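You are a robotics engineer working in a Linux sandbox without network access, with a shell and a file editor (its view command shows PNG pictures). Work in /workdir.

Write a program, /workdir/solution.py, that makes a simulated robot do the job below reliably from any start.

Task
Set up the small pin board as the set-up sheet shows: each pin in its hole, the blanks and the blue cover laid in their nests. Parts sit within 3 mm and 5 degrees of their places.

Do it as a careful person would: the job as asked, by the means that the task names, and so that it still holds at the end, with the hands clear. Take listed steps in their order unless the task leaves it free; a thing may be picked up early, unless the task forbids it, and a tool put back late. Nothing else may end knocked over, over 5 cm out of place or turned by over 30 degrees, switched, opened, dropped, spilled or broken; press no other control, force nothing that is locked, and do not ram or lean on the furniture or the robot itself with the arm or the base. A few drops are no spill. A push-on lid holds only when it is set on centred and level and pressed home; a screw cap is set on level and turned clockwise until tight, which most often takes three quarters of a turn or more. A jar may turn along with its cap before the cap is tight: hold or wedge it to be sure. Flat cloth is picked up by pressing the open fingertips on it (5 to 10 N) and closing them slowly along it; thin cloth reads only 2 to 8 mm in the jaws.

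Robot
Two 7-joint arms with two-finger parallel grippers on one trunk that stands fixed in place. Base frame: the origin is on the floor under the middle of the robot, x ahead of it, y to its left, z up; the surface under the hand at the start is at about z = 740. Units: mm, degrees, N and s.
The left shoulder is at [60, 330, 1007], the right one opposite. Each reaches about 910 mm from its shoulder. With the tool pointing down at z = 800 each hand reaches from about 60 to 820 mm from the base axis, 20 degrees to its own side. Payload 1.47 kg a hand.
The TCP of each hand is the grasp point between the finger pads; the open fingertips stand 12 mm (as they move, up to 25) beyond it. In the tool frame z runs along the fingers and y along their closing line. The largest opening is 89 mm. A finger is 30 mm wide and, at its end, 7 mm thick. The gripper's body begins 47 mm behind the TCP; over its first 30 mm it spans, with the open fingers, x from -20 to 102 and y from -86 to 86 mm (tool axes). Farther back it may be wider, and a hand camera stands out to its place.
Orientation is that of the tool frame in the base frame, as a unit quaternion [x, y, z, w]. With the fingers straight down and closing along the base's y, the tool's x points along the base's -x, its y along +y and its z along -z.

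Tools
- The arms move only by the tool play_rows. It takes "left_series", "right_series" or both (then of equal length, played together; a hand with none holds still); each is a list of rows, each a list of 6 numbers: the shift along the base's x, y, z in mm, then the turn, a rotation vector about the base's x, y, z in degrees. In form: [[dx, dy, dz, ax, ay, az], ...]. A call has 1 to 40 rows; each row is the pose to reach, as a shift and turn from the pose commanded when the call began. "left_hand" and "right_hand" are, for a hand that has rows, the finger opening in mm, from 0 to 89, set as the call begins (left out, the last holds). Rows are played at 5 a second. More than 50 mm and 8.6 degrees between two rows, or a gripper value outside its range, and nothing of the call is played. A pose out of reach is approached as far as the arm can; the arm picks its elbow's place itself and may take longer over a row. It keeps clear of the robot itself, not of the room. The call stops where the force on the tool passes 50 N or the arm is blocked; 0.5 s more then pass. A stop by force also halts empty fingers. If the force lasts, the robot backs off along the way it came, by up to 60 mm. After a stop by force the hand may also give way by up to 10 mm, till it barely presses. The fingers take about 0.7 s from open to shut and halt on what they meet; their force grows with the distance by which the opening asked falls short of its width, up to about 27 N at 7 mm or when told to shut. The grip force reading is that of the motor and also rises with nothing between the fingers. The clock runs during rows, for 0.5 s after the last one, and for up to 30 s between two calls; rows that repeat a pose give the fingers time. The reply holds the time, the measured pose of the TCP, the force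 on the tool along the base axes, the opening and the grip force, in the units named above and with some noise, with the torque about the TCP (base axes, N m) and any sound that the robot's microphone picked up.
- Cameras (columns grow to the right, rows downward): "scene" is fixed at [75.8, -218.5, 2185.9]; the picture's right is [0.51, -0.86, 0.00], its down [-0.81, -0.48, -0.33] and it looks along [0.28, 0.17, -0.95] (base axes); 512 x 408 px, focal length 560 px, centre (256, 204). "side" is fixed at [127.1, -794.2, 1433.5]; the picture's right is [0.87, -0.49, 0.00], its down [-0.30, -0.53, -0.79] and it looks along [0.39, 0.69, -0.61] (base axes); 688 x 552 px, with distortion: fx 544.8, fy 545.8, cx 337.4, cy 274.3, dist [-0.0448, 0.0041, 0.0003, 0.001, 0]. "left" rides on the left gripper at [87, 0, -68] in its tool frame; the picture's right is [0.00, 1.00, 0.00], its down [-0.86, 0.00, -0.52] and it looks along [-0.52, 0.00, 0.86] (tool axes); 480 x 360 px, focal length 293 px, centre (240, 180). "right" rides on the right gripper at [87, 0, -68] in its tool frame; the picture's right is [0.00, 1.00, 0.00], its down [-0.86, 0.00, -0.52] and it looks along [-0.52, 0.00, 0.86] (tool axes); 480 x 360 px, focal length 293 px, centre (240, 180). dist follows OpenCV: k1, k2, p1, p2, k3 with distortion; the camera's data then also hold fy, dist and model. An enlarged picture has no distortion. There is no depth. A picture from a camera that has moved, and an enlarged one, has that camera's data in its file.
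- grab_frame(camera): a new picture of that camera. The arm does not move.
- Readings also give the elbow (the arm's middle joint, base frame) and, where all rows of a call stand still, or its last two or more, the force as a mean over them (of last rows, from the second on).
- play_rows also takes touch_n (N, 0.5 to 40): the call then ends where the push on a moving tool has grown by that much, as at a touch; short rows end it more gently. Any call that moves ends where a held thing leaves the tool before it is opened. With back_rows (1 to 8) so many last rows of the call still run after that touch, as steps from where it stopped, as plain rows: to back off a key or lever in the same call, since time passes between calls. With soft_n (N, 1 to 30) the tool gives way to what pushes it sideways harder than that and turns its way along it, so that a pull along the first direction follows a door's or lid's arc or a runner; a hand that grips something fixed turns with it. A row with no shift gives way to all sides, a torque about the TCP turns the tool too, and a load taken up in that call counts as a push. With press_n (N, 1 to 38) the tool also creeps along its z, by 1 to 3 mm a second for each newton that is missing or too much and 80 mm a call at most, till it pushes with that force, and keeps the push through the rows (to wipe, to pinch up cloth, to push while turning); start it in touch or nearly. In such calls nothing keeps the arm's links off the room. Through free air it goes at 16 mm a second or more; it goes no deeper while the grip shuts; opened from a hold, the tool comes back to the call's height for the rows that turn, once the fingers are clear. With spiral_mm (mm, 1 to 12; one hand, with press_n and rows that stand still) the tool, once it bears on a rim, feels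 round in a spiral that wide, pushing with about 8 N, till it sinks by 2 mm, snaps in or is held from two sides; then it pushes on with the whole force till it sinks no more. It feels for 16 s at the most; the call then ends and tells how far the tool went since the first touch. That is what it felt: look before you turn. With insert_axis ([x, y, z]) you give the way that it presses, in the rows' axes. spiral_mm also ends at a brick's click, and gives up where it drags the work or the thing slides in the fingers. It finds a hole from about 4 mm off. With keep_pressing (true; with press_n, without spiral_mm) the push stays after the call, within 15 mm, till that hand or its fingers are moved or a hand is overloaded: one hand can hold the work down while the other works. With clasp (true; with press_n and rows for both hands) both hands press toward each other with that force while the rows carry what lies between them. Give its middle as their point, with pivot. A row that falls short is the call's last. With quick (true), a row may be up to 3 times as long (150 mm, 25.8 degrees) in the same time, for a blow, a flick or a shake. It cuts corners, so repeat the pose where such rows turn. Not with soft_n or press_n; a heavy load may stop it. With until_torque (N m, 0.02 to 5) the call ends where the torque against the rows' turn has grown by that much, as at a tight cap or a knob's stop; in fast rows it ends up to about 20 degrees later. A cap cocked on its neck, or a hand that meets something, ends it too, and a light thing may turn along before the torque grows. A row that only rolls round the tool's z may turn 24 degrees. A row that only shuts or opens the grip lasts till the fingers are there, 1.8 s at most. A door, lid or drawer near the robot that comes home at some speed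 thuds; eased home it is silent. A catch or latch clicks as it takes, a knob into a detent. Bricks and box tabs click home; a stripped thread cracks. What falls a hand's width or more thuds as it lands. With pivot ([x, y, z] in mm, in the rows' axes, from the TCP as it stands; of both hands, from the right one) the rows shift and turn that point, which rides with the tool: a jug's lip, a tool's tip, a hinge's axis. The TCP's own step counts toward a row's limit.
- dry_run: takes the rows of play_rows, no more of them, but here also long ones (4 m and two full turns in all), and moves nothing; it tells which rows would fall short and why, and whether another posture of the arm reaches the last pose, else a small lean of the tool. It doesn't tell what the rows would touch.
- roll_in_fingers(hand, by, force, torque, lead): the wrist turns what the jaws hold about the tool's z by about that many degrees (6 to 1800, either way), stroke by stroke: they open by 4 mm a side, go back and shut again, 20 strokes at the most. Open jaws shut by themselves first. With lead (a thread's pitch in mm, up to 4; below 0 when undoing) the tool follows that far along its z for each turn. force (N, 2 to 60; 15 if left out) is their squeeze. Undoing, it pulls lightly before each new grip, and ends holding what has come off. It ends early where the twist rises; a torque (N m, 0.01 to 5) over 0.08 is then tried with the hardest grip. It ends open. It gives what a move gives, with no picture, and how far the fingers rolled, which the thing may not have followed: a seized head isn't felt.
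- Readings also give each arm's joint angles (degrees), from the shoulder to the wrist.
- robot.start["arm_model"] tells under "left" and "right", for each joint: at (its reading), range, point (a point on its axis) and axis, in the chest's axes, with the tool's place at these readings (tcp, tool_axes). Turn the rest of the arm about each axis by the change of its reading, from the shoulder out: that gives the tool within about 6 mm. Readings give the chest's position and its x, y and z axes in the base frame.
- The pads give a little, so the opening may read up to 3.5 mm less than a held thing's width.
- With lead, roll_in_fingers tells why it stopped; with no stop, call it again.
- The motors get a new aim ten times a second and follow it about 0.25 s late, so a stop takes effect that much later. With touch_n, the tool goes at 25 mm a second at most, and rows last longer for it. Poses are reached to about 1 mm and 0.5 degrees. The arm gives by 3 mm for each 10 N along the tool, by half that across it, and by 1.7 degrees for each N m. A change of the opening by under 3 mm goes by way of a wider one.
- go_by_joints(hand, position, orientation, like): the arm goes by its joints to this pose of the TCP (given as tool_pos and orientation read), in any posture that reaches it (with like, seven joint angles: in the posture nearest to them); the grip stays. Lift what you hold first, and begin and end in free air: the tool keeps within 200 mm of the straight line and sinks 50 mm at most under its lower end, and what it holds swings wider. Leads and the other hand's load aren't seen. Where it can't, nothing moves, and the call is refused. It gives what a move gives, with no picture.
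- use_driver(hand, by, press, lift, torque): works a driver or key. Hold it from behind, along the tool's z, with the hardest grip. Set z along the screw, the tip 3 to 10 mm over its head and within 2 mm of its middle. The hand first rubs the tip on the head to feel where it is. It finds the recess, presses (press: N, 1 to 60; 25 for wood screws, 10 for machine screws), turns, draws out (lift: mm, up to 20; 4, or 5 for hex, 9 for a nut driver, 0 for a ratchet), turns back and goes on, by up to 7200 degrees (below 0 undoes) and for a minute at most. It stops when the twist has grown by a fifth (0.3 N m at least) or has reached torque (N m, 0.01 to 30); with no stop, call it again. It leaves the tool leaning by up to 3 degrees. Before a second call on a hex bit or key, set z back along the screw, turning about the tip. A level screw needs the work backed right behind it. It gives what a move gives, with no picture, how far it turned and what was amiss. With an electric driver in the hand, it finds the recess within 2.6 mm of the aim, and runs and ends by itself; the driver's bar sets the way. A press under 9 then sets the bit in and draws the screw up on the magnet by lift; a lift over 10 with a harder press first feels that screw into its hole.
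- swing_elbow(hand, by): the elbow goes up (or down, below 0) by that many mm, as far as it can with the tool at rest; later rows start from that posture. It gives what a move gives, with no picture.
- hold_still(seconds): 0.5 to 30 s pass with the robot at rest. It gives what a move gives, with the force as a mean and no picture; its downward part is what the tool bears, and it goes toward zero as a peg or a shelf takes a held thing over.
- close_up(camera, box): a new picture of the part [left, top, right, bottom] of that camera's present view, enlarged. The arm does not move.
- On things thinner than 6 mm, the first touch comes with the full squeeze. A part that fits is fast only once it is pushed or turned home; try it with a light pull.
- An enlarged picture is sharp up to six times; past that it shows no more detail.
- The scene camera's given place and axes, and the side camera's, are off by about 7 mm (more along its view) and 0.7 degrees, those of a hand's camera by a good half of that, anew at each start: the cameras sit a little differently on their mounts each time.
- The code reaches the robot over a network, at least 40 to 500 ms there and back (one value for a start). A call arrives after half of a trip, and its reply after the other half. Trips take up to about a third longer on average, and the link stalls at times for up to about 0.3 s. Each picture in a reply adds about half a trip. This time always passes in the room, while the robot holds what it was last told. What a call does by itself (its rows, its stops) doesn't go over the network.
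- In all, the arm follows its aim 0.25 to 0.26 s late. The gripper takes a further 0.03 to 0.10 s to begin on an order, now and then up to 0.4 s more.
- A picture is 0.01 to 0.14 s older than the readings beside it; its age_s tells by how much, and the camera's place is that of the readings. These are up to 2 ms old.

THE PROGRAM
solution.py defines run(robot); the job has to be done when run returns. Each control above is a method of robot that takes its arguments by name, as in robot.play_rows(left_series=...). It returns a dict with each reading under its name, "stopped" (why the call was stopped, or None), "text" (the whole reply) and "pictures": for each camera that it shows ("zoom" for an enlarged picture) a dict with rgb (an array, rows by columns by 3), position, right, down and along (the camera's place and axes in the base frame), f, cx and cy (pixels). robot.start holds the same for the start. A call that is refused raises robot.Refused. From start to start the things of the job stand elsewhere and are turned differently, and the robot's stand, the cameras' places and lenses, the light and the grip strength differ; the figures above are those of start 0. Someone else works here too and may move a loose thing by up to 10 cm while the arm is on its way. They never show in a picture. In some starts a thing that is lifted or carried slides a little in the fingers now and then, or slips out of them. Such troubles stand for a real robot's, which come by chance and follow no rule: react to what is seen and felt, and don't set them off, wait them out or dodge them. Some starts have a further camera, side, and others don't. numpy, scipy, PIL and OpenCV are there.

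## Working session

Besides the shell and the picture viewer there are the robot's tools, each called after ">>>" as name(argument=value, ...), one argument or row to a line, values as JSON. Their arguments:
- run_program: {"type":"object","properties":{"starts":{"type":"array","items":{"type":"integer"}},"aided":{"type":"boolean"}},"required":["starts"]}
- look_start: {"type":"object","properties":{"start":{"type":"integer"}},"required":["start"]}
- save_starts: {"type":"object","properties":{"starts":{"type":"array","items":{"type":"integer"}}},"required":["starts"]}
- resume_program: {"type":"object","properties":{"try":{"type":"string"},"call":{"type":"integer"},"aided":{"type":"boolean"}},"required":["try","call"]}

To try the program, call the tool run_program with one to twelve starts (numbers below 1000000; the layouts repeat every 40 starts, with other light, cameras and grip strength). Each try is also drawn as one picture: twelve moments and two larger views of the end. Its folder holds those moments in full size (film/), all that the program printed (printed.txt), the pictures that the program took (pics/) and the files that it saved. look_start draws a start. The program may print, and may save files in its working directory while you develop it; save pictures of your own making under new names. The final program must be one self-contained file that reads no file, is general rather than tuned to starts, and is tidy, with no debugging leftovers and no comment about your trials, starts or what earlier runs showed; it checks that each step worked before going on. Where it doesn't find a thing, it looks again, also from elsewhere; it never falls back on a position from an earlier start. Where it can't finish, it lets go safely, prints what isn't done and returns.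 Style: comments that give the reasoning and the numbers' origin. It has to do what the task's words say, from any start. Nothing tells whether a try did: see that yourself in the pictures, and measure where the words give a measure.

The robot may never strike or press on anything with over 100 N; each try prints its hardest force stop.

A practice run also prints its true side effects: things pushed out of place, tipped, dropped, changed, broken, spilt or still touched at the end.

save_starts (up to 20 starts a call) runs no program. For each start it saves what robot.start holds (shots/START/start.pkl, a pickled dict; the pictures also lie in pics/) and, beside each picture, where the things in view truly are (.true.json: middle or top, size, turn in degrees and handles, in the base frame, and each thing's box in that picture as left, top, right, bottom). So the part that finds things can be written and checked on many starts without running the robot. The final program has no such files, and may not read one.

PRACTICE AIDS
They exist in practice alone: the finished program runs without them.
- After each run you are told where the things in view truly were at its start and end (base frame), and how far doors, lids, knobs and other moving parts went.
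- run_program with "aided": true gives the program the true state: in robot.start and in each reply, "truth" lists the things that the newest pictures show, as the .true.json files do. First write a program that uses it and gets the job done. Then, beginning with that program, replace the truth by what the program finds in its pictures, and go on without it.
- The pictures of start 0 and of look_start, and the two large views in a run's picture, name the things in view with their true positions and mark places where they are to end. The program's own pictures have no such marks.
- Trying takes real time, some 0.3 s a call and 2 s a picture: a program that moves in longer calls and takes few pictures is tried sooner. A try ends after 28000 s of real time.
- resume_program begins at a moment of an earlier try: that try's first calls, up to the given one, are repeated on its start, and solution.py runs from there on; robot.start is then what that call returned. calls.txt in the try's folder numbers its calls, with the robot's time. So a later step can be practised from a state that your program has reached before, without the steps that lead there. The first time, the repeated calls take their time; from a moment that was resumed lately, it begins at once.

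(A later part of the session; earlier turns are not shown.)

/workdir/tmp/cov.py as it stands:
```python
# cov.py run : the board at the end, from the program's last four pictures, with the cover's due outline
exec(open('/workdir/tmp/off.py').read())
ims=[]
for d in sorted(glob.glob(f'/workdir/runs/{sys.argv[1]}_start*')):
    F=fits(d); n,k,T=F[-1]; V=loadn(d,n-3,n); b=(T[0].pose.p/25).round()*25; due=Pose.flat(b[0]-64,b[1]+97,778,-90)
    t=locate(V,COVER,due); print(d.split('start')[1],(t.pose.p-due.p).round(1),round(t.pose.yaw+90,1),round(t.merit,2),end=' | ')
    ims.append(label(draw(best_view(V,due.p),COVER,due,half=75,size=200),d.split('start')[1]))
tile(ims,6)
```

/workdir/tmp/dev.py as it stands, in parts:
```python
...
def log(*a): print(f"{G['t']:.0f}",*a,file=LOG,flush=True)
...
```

```bash
cd /workdir && grep -B12 -A12 "FAIL in inspect" runs/029_start65/log.txt | grep -v "   \. " | cut -c1-170; grep -A4 "STOCK" runs/029_start65/log.txt | tail -5 | cut -c1-170; echo; grep -B22 -A3 "FAIL in transfer" runs/028_start90/log.txt | cut -c1-130 | head -40; grep -A4 "STOCK" runs/028_start90/log.txt | tail -12 | cut -c1-170
```

```text
131  inspect v 24 pin [516.8 464.2 771.5] tilt 0 yaw -6 m 0.81 moved [-0.3 -0.3  0. ] err [-0.2  0.2  0.5] tilt 0/0
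150 FAIL in inspect the pin is not where it was
150 FAIL in transfer the pin is not where it was
150 FAIL in advance the pin is not where it was
150 PRINT Looking again: the pin is not where it was
198 STOCK v 26 41 17 9 real 537
198   + pin [526.1 115.9 768. ] tilt 90 yaw 149 m 0.57 err [ 0.1 -0.1  0. ] tilt 90/90
224    . l 5 {} [ 367.5  586.3 1056. ] op 0.0 F [-0.2 -0.4 -0.3] J [-20. -16. -17. 118.  -5.  77.   4.] el 1304 
225    . l 0 {'hand': 'left'} [ 366.2  587.4 1057. ] op 0.0 F [0.3 0.4 0.2] J [-38. -16.  -2. 118.  -1.  77.   0.] el 1301 
225 MOVE pin [526.1 115.9 768. ] tilt 90 yaw 149 m 0.57 -> pin in A6 right cost 4.3 op 34.0 tilts 60 30 camz 0.9

140    . l 7 {} [684.2  36.  858.8] op 15.6 F [-0.6  0.8 -0.1] J [ -6.  60.  61.  72. -67.  73. -99.] el 1132 
145    . l 25 {} [498.2 -13.3 857.9] op 15.6 F [-0.7 -0.2 -0.5] J [ -0.  47.  60.  90. -49.  82. -21.] el 1188 
147    . l 4 {'touch_n': 6} [498.8 -13.7 833.2] op 15.6 F [-0.8  0.3  0.5] J [  0.  49.  58.  90. -50.  80. -20.] el 1176 
148    . l 3 {'touch_n': 6} [497.8 -13.4 812.7] op 15.6 F [-1.1  0.4 -1.1] J [  0.  51.  58.  91. -52.  79. -19.] el 1171 
148  held v 25 m 0.70 slid [-0.4  0.1 -0.1] [0.  0.7 0.1] err [-0.3 -0.  -0. ] tilt 91/90
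149    . l 2 {} [498.  -14.1 795. ] op 15.6 F [-0.2 -0.1  0.2] J [  2.  53.  56.  91. -53.  78. -18.] el 1163 
151    . l 7 {'press_n': 4} [498.  -14.1 789.6] op 15.6 F [-0.5  0.1  5.2] J [  2.  53.  56.  91. -54.  77. -18.] el 1161 
153    . l 3 {'left_hand': 26.0} [497.9 -13.9 789.6] op 25.6 F [-1.4 -0.9  0.5] J [  2.  53.  56.  92. -54.  77. -18.] el 1161 
154    . l 5 {} [497.3 -13.5 846.2] op 25.6 F [-0.4  0.   0.2] J [  1.  48.  58.  90. -49.  82. -20.] el 1183 
155    . l 2 {} [498.4 -14.1 848.7] op 25.6 F [ 0.6 -0.8  0.6] J [  1.  48.  58.  90. -49.  82. -20.] el 1186 
157    . l 3 {'left_hand': 80.0} [498.4 -14.1 848.6] op 79.7 F [-0.2 -0.7 -0.2] J [  1.  48.  58.  90. -49.  82. -20.] el 1186 
157  inspect v 26 pin [497.9 -15.4 768. ] tilt 90 yaw 90 m 0.71 moved [-0.3  0.3  0. ] err [-0.1 -0.4  0. ] tilt 90/90
165    . l 23 {} [ 365.3  587.8 1056.1] op 79.7 F [ 0.  -0.2 -0.9] J [-136.   45.  121.  116.  -37.   91.   33.] el 1232 
168    . l 0 {'hand': 'left'} [ 366.5  587.3 1056.8] op 79.7 F [ 0.2  0.1 -0.2] J [-38. -15.  -1. 118.  -0.  78.   0.] el 1301 
168 MOVE pin [497.9 -15.4 768. ] tilt 90 yaw 90 m 0.71 -> pin in A6 right cost 5.0 op 34.0 tilts 30 60 camz -0.5
174    . r 23 {'right_hand': 80.0} [498.    3.3 849.5] op 79.5 F [-0.5 -0.1  0.3] J [ 21.  46.  38.  78. -43.  93. -25.] el 1177 
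174  inspect v 27 pin [497.6 -15.  768. ] tilt 90 yaw 90 m 0.62 moved [-0.3  0.4  0. ] err [-0.4 -0.   0. ] tilt 90/90
175    . r 2 {'right_hand': 34.0} [497.4   3.2 850.7] op 34.4 F [0.2 0.1 0.4] J [ 20.  46.  38.  79. -43.  92. -25.] el 1180 
176    . r 2 {'touch_n': 6} [497.    2.8 835.5] op 34.4 F [-0.3 -0.1 -0.5] J [ 20.  47.  38.  79. -43.  91. -24.] el 1175 
178    . r 3 {'touch_n': 6} [498.6   2.3 813.2] op 34.4 F [0.2 0.6 0.9] J [ 21.  49.  37.  80. -44.  89. -24.] el 1169 
179    . r 3 {'touch_n': 6} [498.    3.6 790.9] op 34.4 F [0.1 0.5 0.4] J [ 21.  51.  36.  80. -45.  87. -23.] el 1157 
181    . r 3 {'right_hand': 0.0} [498.1   3.4 791. ] op 0.0 F [ 0.4 -1.   0. ] J [ 21.  51.  36.  80. -45.  87. -22.] el 1157 
181 FAIL in transfer the fingers missed the pin
181 FAIL in advance the fingers missed the pin
181 PRINT Looking again: the fingers missed the pin
182    . r 3 {'right_hand': 10.0} [498.1   3.4 791. ] op 9.9 F [ 0.3 -0.1  0.4] J [ 21.  51.  36.  80. -45.  87. -22.] el 1157 
--
228 STOCK v 28 43 17 9 real 498
228   + pin [527.  -66.4 768. ] tilt 90 yaw 77 m 0.55 err [-0.  -0.4  0. ] tilt 90/90
257    . l 5 {} [ 367.9  586.9 1057.7] op 0.1 F [ 0.  -0.3 -0.4] J [-22. -16. -16. 118.  -4.  78.   4.] el 1304 
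258    . l 0 {'hand': 'left'} [ 366.1  587.2 1057.2] op 0.1 F [-0.2  0.9  0. ] J [-38. -15.  -2. 118.  -0.  77.   0.] el 1302 
258 MOVE pin [527.  -66.4 768. ] tilt 90 yaw 77 m 0.55 -> pin in A6 right cost 5.0 op 34.0 tilts 30 60 camz -0.5
--
894 STOCK v 100 103 17 9 real 1486
896    . l 3 {'left_hand': 10.1} [ 454.  -199.6  961. ] op 10.1 F [-0.3  0.   0.5] J [ 47.  30.  17.  84. -34.  60.  76.] el 1240 
896    . l 2 {} [ 454.  -199.6  961. ] op 10.1 F [-0.3 -0.4  1.2] J [ 47.  30.  17.  84. -34.  60.  76.] el 1240 
902    . l 25 {} [ 366.   588.4 1058.3] op 10.1 F [-0.1 -0.3 -0.4] J [  5. -21. -38. 118. -13.  79.  11.] el 1296 
904    . l 0 {'hand': 'left'} [ 366.6  587.3 1057.3] op 10.1 F [ 0.4 -0.2 -0.1] J [-38. -15.  -2. 118.  -0.  77.   0.] el 1306 
```

```bash
cd /workdir && awk '$1>=122 && $1<=151' runs/029_start65/log.txt | grep -v "  + " | cut -c1-190
```

```text
131    . l 17 {'left_hand': 80.0} [516.6 464.2 862.1] op 79.6 F [-0.6  0.2  0. ] J [-86.  31.  76. 122. -38.  56. -34.] el 1248 
131  inspect v 24 pin [516.8 464.2 771.5] tilt 0 yaw -6 m 0.81 moved [-0.3 -0.3  0. ] err [-0.2  0.2  0.5] tilt 0/0
132    . l 2 {'left_hand': 34.0} [517.3 463.7 845.3] op 34.0 F [-0.1 -0.4  0.6] J [-84.  34.  74. 122. -40.  55. -38.] el 1242 
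133    . l 3 {'touch_n': 6} [516.9 464.8 824.8] op 34.0 F [-0.2  1.  -0.1] J [-82.  35.  70. 123. -43.  52. -37.] el 1236 
135    . l 3 {'touch_n': 6} [516.1 464.1 802.7] op 34.0 F [ 0.1 -0.1 -0.9] J [-80.  36.  66. 124. -46.  49. -35.] el 1230 
136    . l 3 {'left_hand': 0.0} [516.2 464.2 802.8] op 16.2 F [0.2 0.  0.2] J [-80.  36.  66. 124. -46.  49. -35.] el 1230 
138    . l 7 {} [515.2 464.5 891.9] op 16.2 F [-0.4  1.1 -0.3] J [-91.  30.  82. 121. -35.  59. -42.] el 1256 
144    . l 25 {} [540.1 109.1 889.4] op 16.2 F [0.3 0.4 0.2] J [-32.  33.  66. 108. -35.  62.   3.] el 1238 
145    . l 3 {'touch_n': 6} [539.4 110.5 868.1] op 0.2 F [0.2 0.5 0.6] J [-32.  34.  65. 110. -36.  59.   4.] el 1234 
147    . l 3 {'left_hand': 26.0} [539.4 110.5 868.1] op 25.9 F [-0.6 -1.1  1.3] J [-32.  34.  64. 110. -36.  59.   4.] el 1237 
148    . l 3 {} [539.  110.9 927.7] op 25.9 F [-0.3  0.  -0.7] J [-35.  30.  70. 106. -31.  66.   1.] el 1254 
150    . l 3 {'left_hand': 80.0} [539.1 111.  927.6] op 79.7 F [ 0.  -0.1 -0.1] J [-35.  30.  70. 106. -31.  66.   1.] el 1249 
150 FAIL in inspect the pin is not where it was
150 FAIL in transfer the pin is not where it was
150 FAIL in advance the pin is not where it was
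150 PRINT Looking again: the pin is not where it was
151    . l 3 {'left_hand': 89.0} [539.1 111.  927.6] op 88.8 F [1.1 0.1 0.4] J [-35.  30.  70. 106. -31.  66.   1.] el 1249 
```

>>> run_program(
  starts=[122,124,128,132,135,138,139,140,142,144,146,148],
  aided=true,
)

```text
start 122: the program ran to its end; ended at 804 s after 484 calls; force stops 0; side effects: none; picture: runs/030_start122/film.png
truly, at the start (base frame, mm): nest pin middle [368.0, 32.0, 771.0], turned -168.0 degrees; nest pin middle [404.0, 58.0, 771.0], turned -94.0 degrees; nest pin middle [521.0, 258.0, 771.0], turned -84.0 degrees; nest pin middle [696.0, -29.0, 771.0], turned 111.0 degrees; nest pin middle [389.0, -97.0, 771.0], turned 80.0 degrees; nest pin middle [334.0, -16.0, 771.0], turned 148.0 degrees; nest pin middle [619.0, 292.0, 771.0], turned 82.0 degrees; nest pin middle [385.0, -159.0, 771.0], turned 50.0 degrees; nest pin middle [344.0, -63.0, 771.0], turned 5.0 degrees; nest pin middle [425.0, 308.0, 771.0], turned 175.0 degrees; nest pin middle [387.0, 326.0, 771.0], turned -5.0 degrees; strip blank middle [357.0, -472.0, 761.0], turned -76.0 degrees; strip blank middle [512.0, -435.0, 761.0], turned -76.0 degrees; notched blank middle [435.0, -454.0, 761.0], turned -76.0 degrees; notched blank middle [590.0, -416.0, 761.0], turned -76.0 degrees; pierced blank middle [639.0, 154.0, 761.0], turned -91.0 degrees
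truly, at the end (base frame, mm): nest pin middle [461.0, -278.0, 778.0], turned -168.0 degrees; nest pin middle [493.0, -86.0, 778.0], turned -87.0 degrees; nest pin middle [621.0, -22.0, 778.0], turned -84.0 degrees; nest pin middle [493.0, -22.0, 778.0], turned 96.0 degrees; nest pin middle [621.0, -278.0, 778.0], turned 77.0 degrees; nest pin middle [461.0, -182.0, 778.0], turned 153.0 degrees; nest pin middle [589.0, 10.0, 778.0], turned 79.0 degrees; nest pin middle [589.0, -182.0, 778.0], turned 42.0 degrees; nest pin middle [621.0, -214.0, 778.0], turned -1.0 degrees; nest pin middle [621.0, -86.0, 778.0], turned 175.0 degrees; nest pin middle [461.0, 11.0, 778.0], turned -16.0 degrees; strip blank middle [589.0, -59.0, 763.0], turned 90.0 degrees; strip blank middle [589.0, -58.0, 761.0], turned 90.0 degrees; notched blank middle [589.0, -243.0, 763.0], turned -90.0 degrees; notched blank middle [589.0, -242.0, 761.0], turned -90.0 degrees; pierced blank middle [462.0, -230.0, 761.0], turned -90.0 degrees
The board is set up.

start 124: the program ran to its end; ended at 941 s after 518 calls; force stops 0; side effects: none; picture: runs/030_start124/film.png
truly, at the start (base frame, mm): nest pin middle [579.0, 266.0, 771.0], turned -88.0 degrees; nest pin middle [510.0, 356.0, 771.0], turned -155.0 degrees; nest pin middle [362.0, 348.0, 771.0], turned -139.0 degrees; nest pin middle [362.0, -195.0, 771.0], turned 24.0 degrees; nest pin middle [389.0, -15.0, 771.0], turned 56.0 degrees; nest pin middle [663.0, 192.0, 771.0], turned 170.0 degrees; nest pin middle [640.0, 263.0, 771.0], turned 58.0 degrees; nest pin middle [427.0, 315.0, 771.0], turned 85.0 degrees; nest pin middle [527.0, 125.0, 771.0], turned 99.0 degrees; nest pin middle [530.0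, 312.0, 771.0], turned 138.0 degrees; nest pin middle [660.0, 13.0, 771.0], turned 3.0 degrees; strip blank middle [370.0, -399.0, 761.0], turned -108.0 degrees; strip blank middle [522.0, -448.0, 761.0], turned -108.0 degrees; notched blank middle [446.0, -423.0, 761.0], turned -108.0 degrees; notched blank middle [598.0, -473.0, 761.0], turned -108.0 degrees; pierced blank middle [593.0, 161.0, 761.0], turned -88.0 degrees
truly, at the end (base frame, mm): nest pin middle [493.0, -22.0, 778.0], turned -111.0 degrees; nest pin middle [621.0, -22.0, 778.0], turned -155.0 degrees; nest pin middle [461.0, -278.0, 778.0], turned -134.0 degrees; nest pin middle [589.0, -182.0, 778.0], turned 18.0 degrees; nest pin middle [621.0, -214.0, 778.0], turned 61.0 degrees; nest pin middle [621.0, -86.0, 778.0], turned 176.0 degrees; nest pin middle [589.0, 10.0, 778.0], turned 65.0 degrees; nest pin middle [493.0, -86.0, 778.0], turned 84.0 degrees; nest pin middle [621.0, -278.0, 778.0], turned 93.0 degrees; nest pin middle [462.0, 11.0, 778.0], turned 124.0 degrees; nest pin middle [461.0, -182.0, 778.0], turned -12.0 degrees; strip blank middle [589.0, -59.0, 763.0], turned -90.0 degrees; strip blank middle [589.0, -58.0, 761.0], turned -90.0 degrees; notched blank middle [588.0, -242.0, 763.0], turned -90.0 degrees; notched blank middle [589.0, -242.0, 761.0], turned -90.0 degrees; pierced blank middle [461.0, -230.0, 761.0], turned -90.0 degrees
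The board is set up.

start 128: the program ran to its end; ended at 794 s after 493 calls; force stops 0; side effects: none; picture: runs/030_start128/film.png
truly, at the start (base frame, mm): nest pin middle [266.0, -90.0, 771.0], turned 141.0 degrees; nest pin middle [312.0, 26.0, 771.0], turned 3.0 degrees; nest pin middle [437.0, 428.0, 771.0], turned -130.0 degrees; nest pin middle [637.0, -42.0, 771.0], turned 45.0 degrees; nest pin middle [270.0, 298.0, 771.0], turned 111.0 degrees; nest pin middle [353.0, 377.0, 771.0], turned -1.0 degrees; nest pin middle [544.0, 337.0, 771.0], turned -45.0 degrees; nest pin middle [496.0, 117.0, 771.0], turned -177.0 degrees; nest pin middle [483.0, 301.0, 771.0], turned 109.0 degrees; nest pin middle [615.0, 60.0, 771.0], turned 143.0 degrees; nest pin middle [315.0, 69.0, 771.0], turned -88.0 degrees; strip blank middle [374.0, -383.0, 761.0], turned -104.0 degrees; strip blank middle [529.0, -422.0, 761.0], turned -104.0 degrees; notched blank middle [452.0, -403.0, 761.0], turned -104.0 degrees; notched blank middle [607.0, -442.0, 761.0], turned -104.0 degrees; pierced blank middle [575.0, 244.0, 761.0], turned -80.0 degrees
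truly, at the end (base frame, mm): nest pin middle [539.0, -132.0, 778.0], turned 147.0 degrees; nest pin middle [571.0, -164.0, 778.0], turned -18.0 degrees; nest pin middle [539.0, 60.0, 778.0], turned -130.0 degrees; nest pin middle [411.0, -228.0, 778.0], turned 45.0 degrees; nest pin middle [443.0, -36.0, 778.0], turned 101.0 degrees; nest pin middle [571.0, -36.0, 778.0], turned -1.0 degrees; nest pin middle [571.0, 28.0, 778.0], turned -51.0 degrees; nest pin middle [411.0, -132.0, 778.0], turned 177.0 degrees; nest pin middle [411.0, 61.0, 778.0], turned 98.0 degrees; nest pin middle [443.0, 28.0, 778.0], turned 103.0 degrees; nest pin middle [571.0, -228.0, 778.0], turned -94.0 degrees; strip blank middle [539.0, -8.0, 761.0], turned -90.0 degrees; strip blank middle [539.0, -8.0, 763.0], turned -91.0 degrees; notched blank middle [539.0, -192.0, 761.0], turned -90.0 degrees; notched blank middle [539.0, -193.0, 763.0], turned -90.0 degrees; pierced blank middle [412.0, -180.0, 761.0], turned -90.0 degrees
The board is set up.

start 132: the program ran to its end; ended at 1115 s after 657 calls; force stops 0; side effects: none; picture: runs/030_start132/film.png
truly, at the start (base frame, mm): nest pin middle [394.0, 84.0, 771.0], turned 136.0 degrees; nest pin middle [543.0, 46.0, 778.0], turned -151.0 degrees; nest pin middle [565.0, 340.0, 771.0], turned 8.0 degrees; nest pin middle [392.0, -124.0, 771.0], turned 161.0 degrees; nest pin middle [436.0, 390.0, 771.0], turned -159.0 degrees; nest pin middle [517.0, 155.0, 771.0], turned 119.0 degrees; nest pin middle [415.0, -38.0, 771.0], turned 145.0 degrees; nest pin middle [369.0, 172.0, 771.0], turned 177.0 degrees; nest pin middle [598.0, 379.0, 771.0], turned -124.0 degrees; nest pin middle [435.0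, 24.0, 771.0], turned 28.0 degrees; nest pin middle [737.0, 132.0, 771.0], turned -7.0 degrees; strip blank middle [403.0, -415.0, 761.0], turned -74.0 degrees; strip blank middle [556.0, -370.0, 761.0], turned -74.0 degrees; notched blank middle [479.0, -393.0, 761.0], turned -74.0 degrees; notched blank middle [633.0, -348.0, 761.0], turned -74.0 degrees; pierced blank middle [679.0, 303.0, 761.0], turned -88.0 degrees
truly, at the end (base frame, mm): nest pin middle [511.0, -82.0, 778.0], turned 127.0 degrees; nest pin middle [543.0, 78.0, 778.0], turned -157.0 degrees; nest pin middle [671.0, 78.0, 778.0], turned 14.0 degrees; nest pin middle [639.0, -82.0, 778.0], turned 155.0 degrees; nest pin middle [511.0, 111.0, 778.0], turned -157.0 degrees; nest pin middle [543.0, 14.0, 778.0], turned 99.0 degrees; nest pin middle [671.0, -114.0, 778.0], turned 139.0 degrees; nest pin middle [511.0, -178.0, 778.0], turned 171.0 degrees; nest pin middle [639.0, 110.0, 778.0], turned -130.0 degrees; nest pin middle [671.0, -178.0, 778.0], turned -19.0 degrees; nest pin middle [671.0, 14.0, 778.0], turned -86.0 degrees; strip blank middle [639.0, 41.0, 763.0], turned 90.0 degrees; strip blank middle [639.0, 42.0, 761.0], turned 90.0 degrees; notched blank middle [638.0, -142.0, 763.0], turned -90.0 degrees; notched blank middle [639.0, -142.0, 761.0], turned -90.0 degrees; pierced blank middle [511.0, -131.0, 761.0], turned -90.0 degrees
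pin is not where it was
pin is not where it was
The board is set up.

start 135: the program ran to its end; ended at 963 s after 465 calls; force stops 0; side effects: none; picture: runs/030_start135/film.png
truly, at the start (base frame, mm): nest pin middle [293.0, 91.0, 771.0], turned -54.0 degrees; nest pin middle [417.0, 331.0, 771.0], turned 23.0 degrees; nest pin middle [286.0, 358.0, 771.0], turned -30.0 degrees; nest pin middle [276.0, 141.0, 771.0], turned -153.0 degrees; nest pin middle [476.0, 406.0, 771.0], turned 34.0 degrees; nest pin middle [278.0, 47.0, 771.0], turned -114.0 degrees; nest pin middle [537.0, 167.0, 771.0], turned 73.0 degrees; nest pin middle [280.0, 197.0, 771.0], turned 121.0 degrees; nest pin middle [326.0, -83.0, 771.0], turned 166.0 degrees; nest pin middle [538.0, 116.0, 771.0], turned 42.0 degrees; nest pin middle [336.0, 53.0, 771.0], turned 109.0 degrees; strip blank middle [386.0, -495.0, 761.0], turned -74.0 degrees; strip blank middle [540.0, -450.0, 761.0], turned -74.0 degrees; notched blank middle [463.0, -473.0, 761.0], turned -74.0 degrees; notched blank middle [616.0, -428.0, 761.0], turned -74.0 degrees; pierced blank middle [619.0, 224.0, 761.0], turned -105.0 degrees
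truly, at the end (base frame, mm): nest pin middle [411.0, -132.0, 778.0], turned -60.0 degrees; nest pin middle [571.0, 28.0, 778.0], turned 22.0 degrees; nest pin middle [571.0, -36.0, 778.0], turned -24.0 degrees; nest pin middle [411.0, -228.0, 778.0], turned -159.0 degrees; nest pin middle [539.0, 60.0, 778.0], turned 37.0 degrees; nest pin middle [571.0, -164.0, 778.0], turned -99.0 degrees; nest pin middle [411.0, 61.0, 778.0], turned 56.0 degrees; nest pin middle [443.0, -36.0, 778.0], turned 116.0 degrees; nest pin middle [539.0, -132.0, 778.0], turned 160.0 degrees; nest pin middle [443.0, 28.0, 778.0], turned 12.0 degrees; nest pin middle [571.0, -228.0, 778.0], turned 103.0 degrees; strip blank middle [539.0, -9.0, 763.0], turned 90.0 degrees; strip blank middle [538.0, -9.0, 761.0], turned 90.0 degrees; notched blank middle [538.0, -192.0, 763.0], turned -90.0 degrees; notched blank middle [539.0, -192.0, 761.0], turned -90.0 degrees; pierced blank middle [411.0, -181.0, 761.0], turned 90.0 degrees
The board is set up.

start 138: the program ran to its end; ended at 912 s after 575 calls; force stops 0; side effects: none; picture: runs/030_start138/film.png
truly, at the start (base frame, mm): nest pin middle [643.0, 62.0, 771.0], turned 167.0 degrees; nest pin middle [395.0, 16.0, 771.0], turned 28.0 degrees; nest pin middle [398.0, -80.0, 771.0], turned 61.0 degrees; nest pin middle [475.0, 335.0, 771.0], turned 153.0 degrees; nest pin middle [386.0, -38.0, 771.0], turned 23.0 degrees; nest pin middle [364.0, 197.0, 771.0], turned 96.0 degrees; nest pin middle [736.0, 11.0, 771.0], turned -28.0 degrees; nest pin middle [607.0, 76.0, 771.0], turned 101.0 degrees; nest pin middle [603.0, 303.0, 771.0], turned -98.0 degrees; nest pin middle [421.0, 118.0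, 778.0], turned -32.0 degrees; nest pin middle [643.0, 265.0, 771.0], turned 75.0 degrees; strip blank middle [409.0, -455.0, 761.0], turned -99.0 degrees; strip blank middle [567.0, -480.0, 761.0], turned -99.0 degrees; notched blank middle [488.0, -467.0, 761.0], turned -99.0 degrees; notched blank middle [646.0, -492.0, 761.0], turned -99.0 degrees; pierced blank middle [711.0, 188.0, 761.0], turned -92.0 degrees
truly, at the end (base frame, mm): nest pin middle [543.0, -22.0, 778.0], turned 33.0 degrees; nest pin middle [671.0, -278.0, 778.0], turned 23.0 degrees; nest pin middle [639.0, -182.0, 778.0], turned 67.0 degrees; nest pin middle [671.0, -86.0, 778.0], turned 164.0 degrees; nest pin middle [671.0, -214.0, 778.0], turned 29.0 degrees; nest pin middle [511.0, -278.0, 778.0], turned 102.0 degrees; nest pin middle [511.0, 11.0, 778.0], turned -33.0 degrees; nest pin middle [543.0, -86.0, 778.0], turned 107.0 degrees; nest pin middle [639.0, 10.0, 778.0], turned -93.0 degrees; nest pin middle [511.0, -182.0, 778.0], turned -26.0 degrees; nest pin middle [671.0, -22.0, 778.0], turned 64.0 degrees; strip blank middle [639.0, -58.0, 763.0], turned -91.0 degrees; strip blank middle [638.0, -58.0, 761.0], turned -90.0 degrees; notched blank middle [638.0, -242.0, 763.0], turned -90.0 degrees; notched blank middle [639.0, -242.0, 761.0], turned -89.0 degrees; pierced blank middle [511.0, -230.0, 761.0], turned -90.0 degrees
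pin slipped out of fingers
The board is set up.

start 139: the program ran to its end; ended at 1409 s after 679 calls; force stops 0; side effects: none; picture: runs/030_start139/film.png
truly, at the start (base frame, mm): nest pin middle [370.0, 124.0, 771.0], turned 46.0 degrees; nest pin middle [689.0, 268.0, 771.0], turned 108.0 degrees; nest pin middle [528.0, 353.0, 771.0], turned 177.0 degrees; nest pin middle [704.0, 169.0, 771.0], turned -124.0 degrees; nest pin middle [337.0, 84.0, 771.0], turned -157.0 degrees; nest pin middle [479.0, 140.0, 768.0], turned 1.0 degrees; nest pin middle [572.0, 335.0, 771.0], turned -18.0 degrees; nest pin middle [337.0, -84.0, 771.0], turned -178.0 degrees; nest pin middle [344.0, 427.0, 771.0], turned 164.0 degrees; nest pin middle [626.0, 443.0, 771.0], turned 52.0 degrees; nest pin middle [450.0, 403.0, 771.0], turned 123.0 degrees; strip blank middle [382.0, -406.0, 761.0], turned -75.0 degrees; strip blank middle [537.0, -365.0, 761.0], turned -75.0 degrees; notched blank middle [459.0, -386.0, 761.0], turned -75.0 degrees; notched blank middle [614.0, -345.0, 761.0], turned -75.0 degrees; pierced blank middle [627.0, 283.0, 761.0], turned -92.0 degrees
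truly, at the end (base frame, mm): nest pin middle [621.0, -178.0, 778.0], turned 40.0 degrees; nest pin middle [621.0, 14.0, 778.0], turned 124.0 degrees; nest pin middle [493.0, 14.0, 778.0], turned 172.0 degrees; nest pin middle [461.0, -82.0, 778.0], turned -118.0 degrees; nest pin middle [621.0, -114.0, 778.0], turned -156.0 degrees; nest pin middle [589.0, 110.0, 778.0], turned -132.0 degrees; nest pin middle [461.0, 110.0, 778.0], turned -11.0 degrees; nest pin middle [589.0, -82.0, 778.0], turned -178.0 degrees; nest pin middle [461.0, -178.0, 778.0], turned -64.0 degrees; nest pin middle [621.0, 78.0, 778.0], turned 45.0 degrees; nest pin middle [493.0, 78.0, 778.0], turned 93.0 degrees; strip blank middle [524.0, -216.0, 761.0], turned 72.0 degrees; strip blank middle [589.0, 42.0, 761.0], turned 89.0 degrees; notched blank middle [459.0, -386.0, 761.0], turned -76.0 degrees; notched blank middle [614.0, -345.0, 761.0], turned -75.0 degrees; pierced blank middle [627.0, 283.0, 761.0], turned -92.0 degrees
pin is not where it was
pin slipped out of fingers
pin is not where it was
pin is not where it was
strip blank slipped out of fingers
strip blank slipped out of fingers
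Not done: second strip blank, notched blank, secon

start 140: the program ran to its end; ended at 1351 s after 821 calls; force stops 0; side effects: none; picture: runs/030_start140/film.png
truly, at the start (base frame, mm): nest pin middle [586.0, 284.0, 771.0], turned -158.0 degrees; nest pin middle [380.0, 282.0, 748.0], turned -8.0 degrees; nest pin middle [311.0, -271.0, 771.0], turned -106.0 degrees; nest pin middle [652.0, -13.0, 771.0], turned 14.0 degrees; nest pin middle [494.0, 76.0, 771.0], turned 117.0 degrees; nest pin middle [363.0, 321.0, 771.0], turned -48.0 degrees; nest pin middle [404.0, 322.0, 771.0], turned -101.0 degrees; nest pin middle [278.0, -206.0, 771.0], turned -123.0 degrees; nest pin middle [288.0, -106.0, 771.0], turned 68.0 degrees; nest pin middle [653.0, 177.0, 771.0], turned 56.0 degrees; nest pin middle [289.0, -49.0, 771.0], turned 177.0 degrees; strip blank middle [358.0, -470.0, 761.0], turned -113.0 degrees; strip blank middle [506.0, -532.0, 761.0], turned -113.0 degrees; notched blank middle [432.0, -501.0, 761.0], turned -113.0 degrees; notched blank middle [580.0, -562.0, 761.0], turned -113.0 degrees; pierced blank middle [580.0, 170.0, 761.0], turned -90.0 degrees
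truly, at the end (base frame, mm): nest pin middle [571.0, -22.0, 778.0], turned 157.0 degrees; nest pin middle [539.0, 10.0, 778.0], turned 168.0 degrees; nest pin middle [571.0, -214.0, 778.0], turned -25.0 degrees; nest pin middle [443.0, -86.0, 778.0], turned 8.0 degrees; nest pin middle [411.0, -278.0, 778.0], turned 112.0 degrees; nest pin middle [443.0, -22.0, 778.0], turned -57.0 degrees; nest pin middle [411.0, 10.0, 778.0], turned -118.0 degrees; nest pin middle [539.0, -182.0, 778.0], turned -124.0 degrees; nest pin middle [571.0, -278.0, 778.0], turned 74.0 degrees; nest pin middle [571.0, -86.0, 778.0], turned 0.0 degrees; nest pin middle [411.0, -182.0, 778.0], turned -177.0 degrees; strip blank middle [539.0, -59.0, 761.0], turned -90.0 degrees; strip blank middle [539.0, -58.0, 763.0], turned -91.0 degrees; notched blank middle [539.0, -243.0, 761.0], turned -91.0 degrees; notched blank middle [539.0, -244.0, 763.0], turned -90.0 degrees; pierced blank middle [411.0, -231.0, 761.0], turned -90.0 degrees
pin is not where it was
pin slipped out of fingers
pin slipped out of fingers
pin is not where it was
pin slipped out of fingers
The board is set up.

start 142: the program ran to its end; ended at 899 s after 467 calls; force stops 0; side effects: none; picture: runs/030_start142/film.png
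truly, at the start (base frame, mm): nest pin middle [313.0, 249.0, 771.0], turned 167.0 degrees; nest pin middle [349.0, -3.0, 771.0], turned 94.0 degrees; nest pin middle [531.0, 355.0, 771.0], turned 77.0 degrees; nest pin middle [367.0, -110.0, 771.0], turned -28.0 degrees; nest pin middle [410.0, 150.0, 771.0], turned 60.0 degrees; nest pin middle [350.0, 30.0, 771.0], turned -75.0 degrees; nest pin middle [629.0, 423.0, 771.0], turned -152.0 degrees; nest pin middle [598.0, 173.0, 771.0], turned 29.0 degrees; nest pin middle [349.0, 72.0, 771.0], turned 77.0 degrees; nest pin middle [413.0, 425.0, 771.0], turned -152.0 degrees; nest pin middle [382.0, -42.0, 771.0], turned -137.0 degrees; strip blank middle [377.0, -333.0, 761.0], turned -96.0 degrees; strip blank middle [536.0, -350.0, 761.0], turned -96.0 degrees; notched blank middle [457.0, -342.0, 761.0], turned -96.0 degrees; notched blank middle [616.0, -359.0, 761.0], turned -96.0 degrees; pierced blank middle [646.0, 289.0, 761.0], turned -91.0 degrees
truly, at the end (base frame, mm): nest pin middle [493.0, 78.0, 778.0], turned 162.0 degrees; nest pin middle [621.0, -178.0, 778.0], turned 94.0 degrees; nest pin middle [621.0, 14.0, 778.0], turned 79.0 degrees; nest pin middle [589.0, -82.0, 778.0], turned -21.0 degrees; nest pin middle [493.0, 14.0, 778.0], turned 59.0 degrees; nest pin middle [461.0, -82.0, 778.0], turned -75.0 degrees; nest pin middle [589.0, 110.0, 778.0], turned -147.0 degrees; nest pin middle [461.0, 111.0, 778.0], turned 17.0 degrees; nest pin middle [461.0, -178.0, 778.0], turned 70.0 degrees; nest pin middle [621.0, 78.0, 778.0], turned -158.0 degrees; nest pin middle [621.0, -114.0, 778.0], turned -137.0 degrees; strip blank middle [589.0, 41.0, 763.0], turned -90.0 degrees;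 strip blank middle [589.0, 42.0, 761.0], turned -90.0 degrees; notched blank middle [589.0, -143.0, 763.0], turned -90.0 degrees; notched blank middle [589.0, -142.0, 761.0], turned -91.0 degrees; pierced blank middle [461.0, -131.0, 761.0], turned -89.0 degrees
The board is set up.

start 144: the program ran to its end; ended at 1010 s after 585 calls; force stops 0; side effects: none; picture: runs/030_start144/film.png
truly, at the start (base frame, mm): nest pin middle [351.0, -31.0, 771.0], turned -28.0 degrees; nest pin middle [537.0, 260.0, 771.0], turned -86.0 degrees; nest pin middle [657.0, 25.0, 771.0], turned 67.0 degrees; nest pin middle [475.0, 336.0, 771.0], turned -60.0 degrees; nest pin middle [492.0, 250.0, 771.0], turned 3.0 degrees; nest pin middle [436.0, 22.0, 767.0], turned -7.0 degrees; nest pin middle [339.0, -304.0, 771.0], turned 3.0 degrees; nest pin middle [345.0, -194.0, 771.0], turned -70.0 degrees; nest pin middle [320.0, 149.0, 771.0], turned -132.0 degrees; nest pin middle [514.0, 22.0, 748.0], turned 24.0 degrees; nest pin middle [558.0, 42.0, 748.0], turned -91.0 degrees; strip blank middle [340.0, -460.0, 761.0], turned -93.0 degrees; strip blank middle [499.0, -470.0, 761.0], turned -93.0 degrees; notched blank middle [419.0, -465.0, 761.0], turned -93.0 degrees; notched blank middle [579.0, -474.0, 761.0], turned -93.0 degrees; pierced blank middle [646.0, 140.0, 761.0], turned -81.0 degrees
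truly, at the end (base frame, mm): nest pin middle [621.0, -328.0, 778.0], turned -34.0 degrees; nest pin middle [621.0, -136.0, 778.0], turned -106.0 degrees; nest pin middle [493.0, -72.0, 778.0], turned 58.0 degrees; nest pin middle [621.0, -72.0, 778.0], turned -49.0 degrees; nest pin middle [461.0, -40.0, 778.0], turned -23.0 degrees; nest pin middle [589.0, -40.0, 778.0], turned -78.0 degrees; nest pin middle [589.0, -232.0, 778.0], turned 10.0 degrees; nest pin middle [621.0, -264.0, 778.0], turned -62.0 degrees; nest pin middle [493.0, -136.0, 778.0], turned -138.0 degrees; nest pin middle [461.0, -328.0, 778.0], turned -101.0 degrees; nest pin middle [461.0, -232.0, 778.0], turned -56.0 degrees; strip blank middle [587.0, -109.0, 763.0], turned -90.0 degrees; strip blank middle [589.0, -109.0, 761.0], turned -90.0 degrees; notched blank middle [588.0, -292.0, 763.0], turned -90.0 degrees; notched blank middle [588.0, -292.0, 761.0], turned -90.0 degrees; pierced blank middle [461.0, -281.0, 761.0], turned -90.0 degrees
pin slipped out of fingers
The board is set up.

start 146: the program ran to its end; ended at 1019 s after 491 calls; force stops 0; side effects: none; picture: runs/030_start146/film.png
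truly, at the start (base frame, mm): nest pin middle [425.0, -40.0, 778.0], turned -118.0 degrees; nest pin middle [403.0, 24.0, 748.0], turned 4.0 degrees; nest pin middle [275.0, -184.0, 771.0], turned 0.0 degrees; nest pin middle [249.0, -99.0, 771.0], turned -129.0 degrees; nest pin middle [260.0, -40.0, 771.0], turned -18.0 degrees; nest pin middle [308.0, 260.0, 771.0], turned -48.0 degrees; nest pin middle [591.0, 166.0, 771.0], turned -56.0 degrees; nest pin middle [603.0, -61.0, 771.0], turned 1.0 degrees; nest pin middle [596.0, -8.0, 771.0], turned -145.0 degrees; nest pin middle [498.0, 261.0, 771.0], turned 175.0 degrees; nest pin middle [562.0, 238.0, 771.0], turned 83.0 degrees; strip blank middle [293.0, -513.0, 761.0], turned -103.0 degrees; strip blank middle [449.0, -548.0, 761.0], turned -103.0 degrees; notched blank middle [371.0, -531.0, 761.0], turned -103.0 degrees; notched blank middle [527.0, -566.0, 761.0], turned -103.0 degrees; pierced blank middle [526.0, 96.0, 761.0], turned -88.0 degrees
truly, at the end (base frame, mm): nest pin middle [361.0, -232.0, 778.0], turned -125.0 degrees; nest pin middle [361.0, -328.0, 778.0], turned 154.0 degrees; nest pin middle [489.0, -232.0, 778.0], turned -5.0 degrees; nest pin middle [521.0, -264.0, 778.0], turned -123.0 degrees; nest pin middle [521.0, -328.0, 778.0], turned -24.0 degrees; nest pin middle [361.0, -39.0, 778.0], turned -34.0 degrees; nest pin middle [521.0, -136.0, 778.0], turned -50.0 degrees; nest pin middle [393.0, -136.0, 778.0], turned -5.0 degrees; nest pin middle [393.0, -72.0, 778.0], turned -151.0 degrees; nest pin middle [521.0, -72.0, 778.0], turned 169.0 degrees; nest pin middle [489.0, -40.0, 778.0], turned 83.0 degrees; strip blank middle [489.0, -108.0, 763.0], turned -90.0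 degrees; strip blank middle [488.0, -108.0, 761.0], turned 90.0 degrees; notched blank middle [489.0, -292.0, 761.0], turned -90.0 degrees; notched blank middle [488.0, -292.0, 763.0], turned -90.0 degrees; pierced blank middle [361.0, -281.0, 761.0], turned -90.0 degrees
The board is set up.

start 148: the program ran to its end; ended at 1056 s after 691 calls; force stops 0; side effects: none; picture: runs/030_start148/film.png
truly, at the start (base frame, mm): nest pin middle [253.0, 296.0, 771.0], turned -113.0 degrees; nest pin middle [327.0, 306.0, 771.0], turned 163.0 degrees; nest pin middle [451.0, 83.0, 771.0], turned -165.0 degrees; nest pin middle [273.0, 47.0, 771.0], turned 15.0 degrees; nest pin middle [457.0, 164.0, 771.0], turned 57.0 degrees; nest pin middle [593.0, 158.0, 771.0], turned -118.0 degrees; nest pin middle [266.0, -64.0, 771.0], turned 119.0 degrees; nest pin middle [282.0, -128.0, 771.0], turned 150.0 degrees; nest pin middle [406.0, 132.0, 771.0], turned 70.0 degrees; nest pin middle [580.0, 70.0, 771.0], turned -63.0 degrees; nest pin middle [591.0, 2.0, 771.0], turned -30.0 degrees; strip blank middle [252.0, -463.0, 761.0], turned -99.0 degrees; strip blank middle [410.0, -487.0, 761.0], turned -99.0 degrees; notched blank middle [331.0, -475.0, 761.0], turned -99.0 degrees; notched blank middle [489.0, -499.0, 761.0], turned -99.0 degrees; pierced blank middle [530.0, 170.0, 761.0], turned -90.0 degrees
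truly, at the end (base frame, mm): nest pin middle [361.0, 11.0, 778.0], turned -114.0 degrees; nest pin middle [521.0, -22.0, 778.0], turned 169.0 degrees; nest pin middle [361.0, -182.0, 778.0], turned -165.0 degrees; nest pin middle [521.0, -278.0, 778.0], turned 8.0 degrees; nest pin middle [393.0, -22.0, 778.0], turned 86.0 degrees; nest pin middle [489.0, 10.0, 778.0], turned -111.0 degrees; nest pin middle [521.0, -214.0, 778.0], turned -174.0 degrees; nest pin middle [489.0, -182.0, 778.0], turned 145.0 degrees; nest pin middle [361.0, -278.0, 778.0], turned 49.0 degrees; nest pin middle [521.0, -86.0, 778.0], turned -64.0 degrees; nest pin middle [393.0, -86.0, 778.0], turned -31.0 degrees; strip blank middle [489.0, -59.0, 763.0], turned -90.0 degrees; strip blank middle [489.0, -58.0, 761.0], turned -90.0 degrees; notched blank middle [489.0, -242.0, 763.0], turned -91.0 degrees; notched blank middle [489.0, -242.0, 761.0], turned -90.0 degrees; pierced blank middle [361.0, -231.0, 761.0], turned -90.0 degrees
pin slipped out of fingers
pin slipped out of fingers
on way down, stopped in row 3 (left hand): force o
The board is set up.
```

```bash
cd /workdir; python3 tmp/cov.py 030; echo; cat > tmp/Y.sh <<'E'
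#!/bin/bash
# Y.sh run start : each setback with the last calls before it
awk '{h[NR]=$0} /MOVE|SHOVE/{m=$0} /FAIL in/&&!f{f=1; print m; for(i=NR-'${3:-4}';i<=NR;i++) print substr(h[i],1,100)} /STOCK/{f=0;n++} n>1&&/  [+-] /{print}' /workdir/runs/$1_start$2/log.txt | cut -c1-150
E
chmod +x tmp/Y.sh; for s in 139 132; do echo == $s; tmp/Y.sh 030 $s 5; done
```

```text
122 [0.4 0.7 0. ] 0.2 0.71 | 124 [0.1 0.5 0. ] 0.8 0.73 | 128 [0.5 0.2 0. ] 0.3 0.74 | 132 [-1.   0.3  0. ] -0.4 0.73 | 135 [-0.3  0.5  0. ] 0.3 0.72 | 138 [-0.7  0.3  0. ] 0.3 0.72 | 139 [-0.2  0.4  0. ] 0.4 0.0 | 140 [-0.4  0.3  0. ] -0.2 0.74 | 142 [-0.6  0.1  0. ] -0.3 0.7 | 144 [-0.8  0.3  0. ] 0.2 0.71 | 146 [-0.1  0.4  0. ] -0.6 0.74 | 148 [-0.4  0.2  0. ] 0.1 0.75 | 
== 139
115 MOVE pin [478.9 140.3 768. ] tilt 90 yaw -90 m 0.70 -> pin in A6 left cost 4.8 op 34.0 tilts 30 60 camz -0.5
160    . l 6 {} [478.6 121.7 860. ] op 15.8 F [ 0.1 -0.1  0. ] J [ -9.  32.  54. 107. -46.  83. -25.
167    . l 33 {} [584.1 132.6 877.3] op 0.0 F [-0.5  0.  -0.3] J [-66.  71.  77. 127. -25.  18. -65.
169    . l 3 {'left_hand': 26.0} [584.1 132.6 877.3] op 26.0 F [-0.2  0.5  0.8] J [-66.  71.  77. 12
170    . l 3 {} [583.3 133.1 938. ] op 26.0 F [-0.7  0.6 -0.6] J [-69.  67.  84. 127. -22.  23. -61.
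172    . l 3 {'left_hand': 80.0} [583.4 133.2 937.8] op 79.7 F [-0.2  0.5 -0.2] J [-69.  67.  84. 12
172 FAIL in inspect the pin is not where it was
234   + pin [582.8  91.1 768. ] tilt 90 yaw -90 m 0.66 err [-0.2  0.1  0. ] tilt 90/90
628 MOVE pin [344.3 426.6 771.5] tilt 0 yaw -0 m 0.61 -> pin in G2 left cost 0.0 op 34.0 tilts 0 0 camz 0.0
636    . l 3 {'touch_n': 6} [343.6 427.6 826.2] op 33.7 F [-0.1 -0.1 -0.1] J [-21. -18.   2. 162.   
638    . l 3 {'touch_n': 6} [343.1 426.4 803. ] op 33.7 F [ 0.3 -0.9  0.1] J [-21. -14.   2. 163.   
640    . l 3 {'left_hand': 0.0} [343.1 426.4 803.2] op 15.6 F [0.1 0.3 0.1] J [-21. -14.   2. 163.  
642    . l 7 {} [344.4 426.  892. ] op 15.6 F [-0.1 -0.1 -0.3] J [-20. -28.   2. 156.   1.  52. -25.
649    . l 38 {} [429.9  54.2 890.7] op 0.0 F [ 0.1 -0.6  0.3] J [  0.   5.  37. 126.  -4.  51.  38.
649 FAIL in transfer the pin slipped out of the fingers
707   + pin [443.1 101.1 768. ] tilt 90 yaw -30 m 0.51 err [0.1 0.1 0. ] tilt 90/90
809 SHOVE pin [443.1 101.1 768. ] tilt 90 yaw -30 m 0.51 right [ -7.1 -12.1   0. ]
771  inspect v 88 pin [461.2 -82.3 777.5] tilt 0 yaw 0 m 0.72 moved [-0.1 -0.2  0. ] err [ 0.2 -0.3 
808    . l 23 {} [ 367.2  588.5 1056.4] op 80.5 F [ 0.1  0.2 -0.1] J [-10. -17. -26. 118.  -7.  78. 
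809    . l 0 {'hand': 'left'} [ 366.3  587.4 1057.1] op 80.5 F [-0.7 -1.   0. ] J [-39. -15.  -1. 11
809 SHOVE pin [443.1 101.1 768. ] tilt 90 yaw -30 m 0.51 right [ -7.1 -12.1   0. ]
815    . r 23 {'right_hand': 80.0} [440.4  94.6 859.1] op 80.0 F [ 0.7 -0.1  0.2] J [ 17.  31.  37. 
815 FAIL in inspect the pin is not where it was
874   + pin [442.6 100.7 768. ] tilt 90 yaw -30 m 0.51 err [-0.4 -0.3  0. ] tilt 90/90
909 SHOVE pin [442.6 100.7 768. ] tilt 90 yaw -30 m 0.51 right [ -7.1 -12.1   0. ]
874   + pin [442.6 100.7 768. ] tilt 90 yaw -30 m 0.51 err [-0.4 -0.3  0. ] tilt 90/90
908    . l 9 {} [ 367.1  585.6 1055.8] op 0.3 F [-0.2 -1.1  0.5] J [-27. -16. -11. 118.  -3.  77.   
909    . l 0 {'hand': 'left'} [ 367.1  587.2 1057.4] op 0.3 F [-0.3 -0.3  0.1] J [-38. -16.  -1. 118
909 SHOVE pin [442.6 100.7 768. ] tilt 90 yaw -30 m 0.51 right [ -7.1 -12.1   0. ]
915    . r 23 {'right_hand': 80.0} [438.6  95.3 858.4] op 79.7 F [ 0.3 -0.1  0. ] J [ 16.  31.  39. 
915 FAIL in inspect the pin is not where it was
975   + pin [442.5 100.9 768. ] tilt 90 yaw -29 m 0.52 err [-0.5 -0.1  0. ] tilt 90/90
1262 MOVE strip blank [ 382.4 -406.   762. ] tilt 0 yaw 105 m 0.96 -> second strip blank right cost 3.5 op 66 tilts 0 0 camz 0.0
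1277    . r 3 {'touch_n': 6} [ 382.1 -406.7  798.8] op 66.5 F [-0.5 -0.3 -0.4] J [-123.   21.  104. 
1279    . r 3 {'touch_n': 6} [ 381.5 -405.8  777.7] op 66.5 F [0.  0.6 0.7] J [-114.   16.   95.  15
1280    . r 3 {'right_hand': 0.0} [ 381.2 -406.1  777.7] op 48.1 F [0.5 0.8 0.6] J [-115.   16.   95
1282    . r 6 {} [ 381.2 -405.8  845.8] op 48.1 F [ 0.2  0.3 -0.2] J [-133.   31.  117.  153.  -38. 
1291    . r 38 {} [ 475.6 -333.5  846.3] op 36.7 F [0.1 0.2 0.1] J [-87.  37.  90. 135. -46.  56.  1
1291 FAIL in transfer the strip blank slipped out of the fingers
1350   + strip blank [ 451.2 -287.9  742. ] tilt 0 yaw 163 m 0.86 err [ 0.2  0.1 -2. ] tilt 0/3
1368 MOVE strip blank [ 451.2 -287.9  742. ] tilt 0 yaw 163 m 0.86 -> second strip blank right cost 12.7 op 54 tilts 15 15 camz 0.3
1382    . r 5 {'press_n': 8} [ 454.7 -288.5  765.3] op 54.2 F [-4.3 -0.5  6.8] J [-26.   9.  27. 151
1384    . r 3 {'right_hand': 0.0} [ 455.2 -288.1  766.4] op 47.7 F [-1.7  1.   7.4] J [-27.   9.  27
1387    . r 7 {} [ 454.4 -287.9  853.1] op 47.7 F [-0.5  0.5 -0.2] J [-23. -12.  32. 154.   0.  23. 
1395    . r 38 {} [ 527.7 -284.   860.2] op 47.7 F [-0.2  0.  -0.7] J [-19.   7.  20. 129.  14.  42.
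1399    . r 36 {} [ 540.5 -206.1  858.6] op 0.0 F [0.1 1.  0.6] J [-15.  13.  25. 123.  14.  44. -91
1399 FAIL in transfer the strip blank slipped out of the fingers
== 132
197 MOVE pin [736.9 132.4 771.5] tilt 0 yaw 0 m 0.74 -> pin in D7 left cost 0.6 op 34.0 tilts 15 15 camz 0.3
214    . l 11 {} [670.   15.4 890. ] op 15.9 F [-0.3  0.  -0.8] J [ -7.  47.  48.  82. -36.  52.   0
216    . l 3 {'touch_n': 6} [668.2  17.  866.3] op 0.2 F [-0.2 -0.6  0. ] J [ -7.  48.  46.  84. -37
217    . l 3 {'left_hand': 26.0} [668.1  17.1 866.1] op 26.0 F [ 0.7  0.7 -0.5] J [ -7.  48.  46.  8
218    . l 3 {} [668.4  15.3 923.6] op 26.0 F [-0.1  0.  -0.6] J [ -8.  45.  50.  80. -35.  56.  -0.
220    . l 3 {'left_hand': 80.0} [668.6  15.6 923.8] op 80.2 F [-0.4  0.4 -0.2] J [ -8.  45.  50.  8
220 FAIL in inspect the pin is not where it was
272   + pin [813.7  21.8 748. ] tilt 90 yaw 133 m 0.67 err [ 1.7 -0.2  0. ] tilt 90/90
414 MOVE pin [435.1  23.9 771.5] tilt 0 yaw -0 m 0.64 -> pin in J7 right cost 0.0 op 34.0 tilts 0 0 camz 0.0
438    . r 3 {'touch_n': 6} [ 669.4 -178.4  867. ] op 16.3 F [ 0.7  0.2 -0.5] J [-12.  42.  37.  82.
440    . r 3 {'touch_n': 6} [ 671.7 -175.9  846.2] op 0.0 F [-0.2  0.6  0.3] J [-12.  44.  36.  82. 
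442    . r 3 {'right_hand': 26.0} [ 671.7 -175.9  846.2] op 25.6 F [0.6 0.2 0.4] J [-12.  44.  36.  
443    . r 3 {} [ 671.2 -175.3  905.1] op 25.6 F [-0.2  0.   0. ] J [-11.  40.  37.  78. -24.  70.  
445    . r 3 {'right_hand': 80.0} [ 670.8 -175.3  904.9] op 80.0 F [ 0.3  0.1 -1. ] J [-11.  40.  37
445 FAIL in inspect the pin is not where it was
494   + pin [ 735.9 -179.   748. ] tilt 90 yaw 172 m 0.67 err [-0.1 -0.   0. ] tilt 90/90
```

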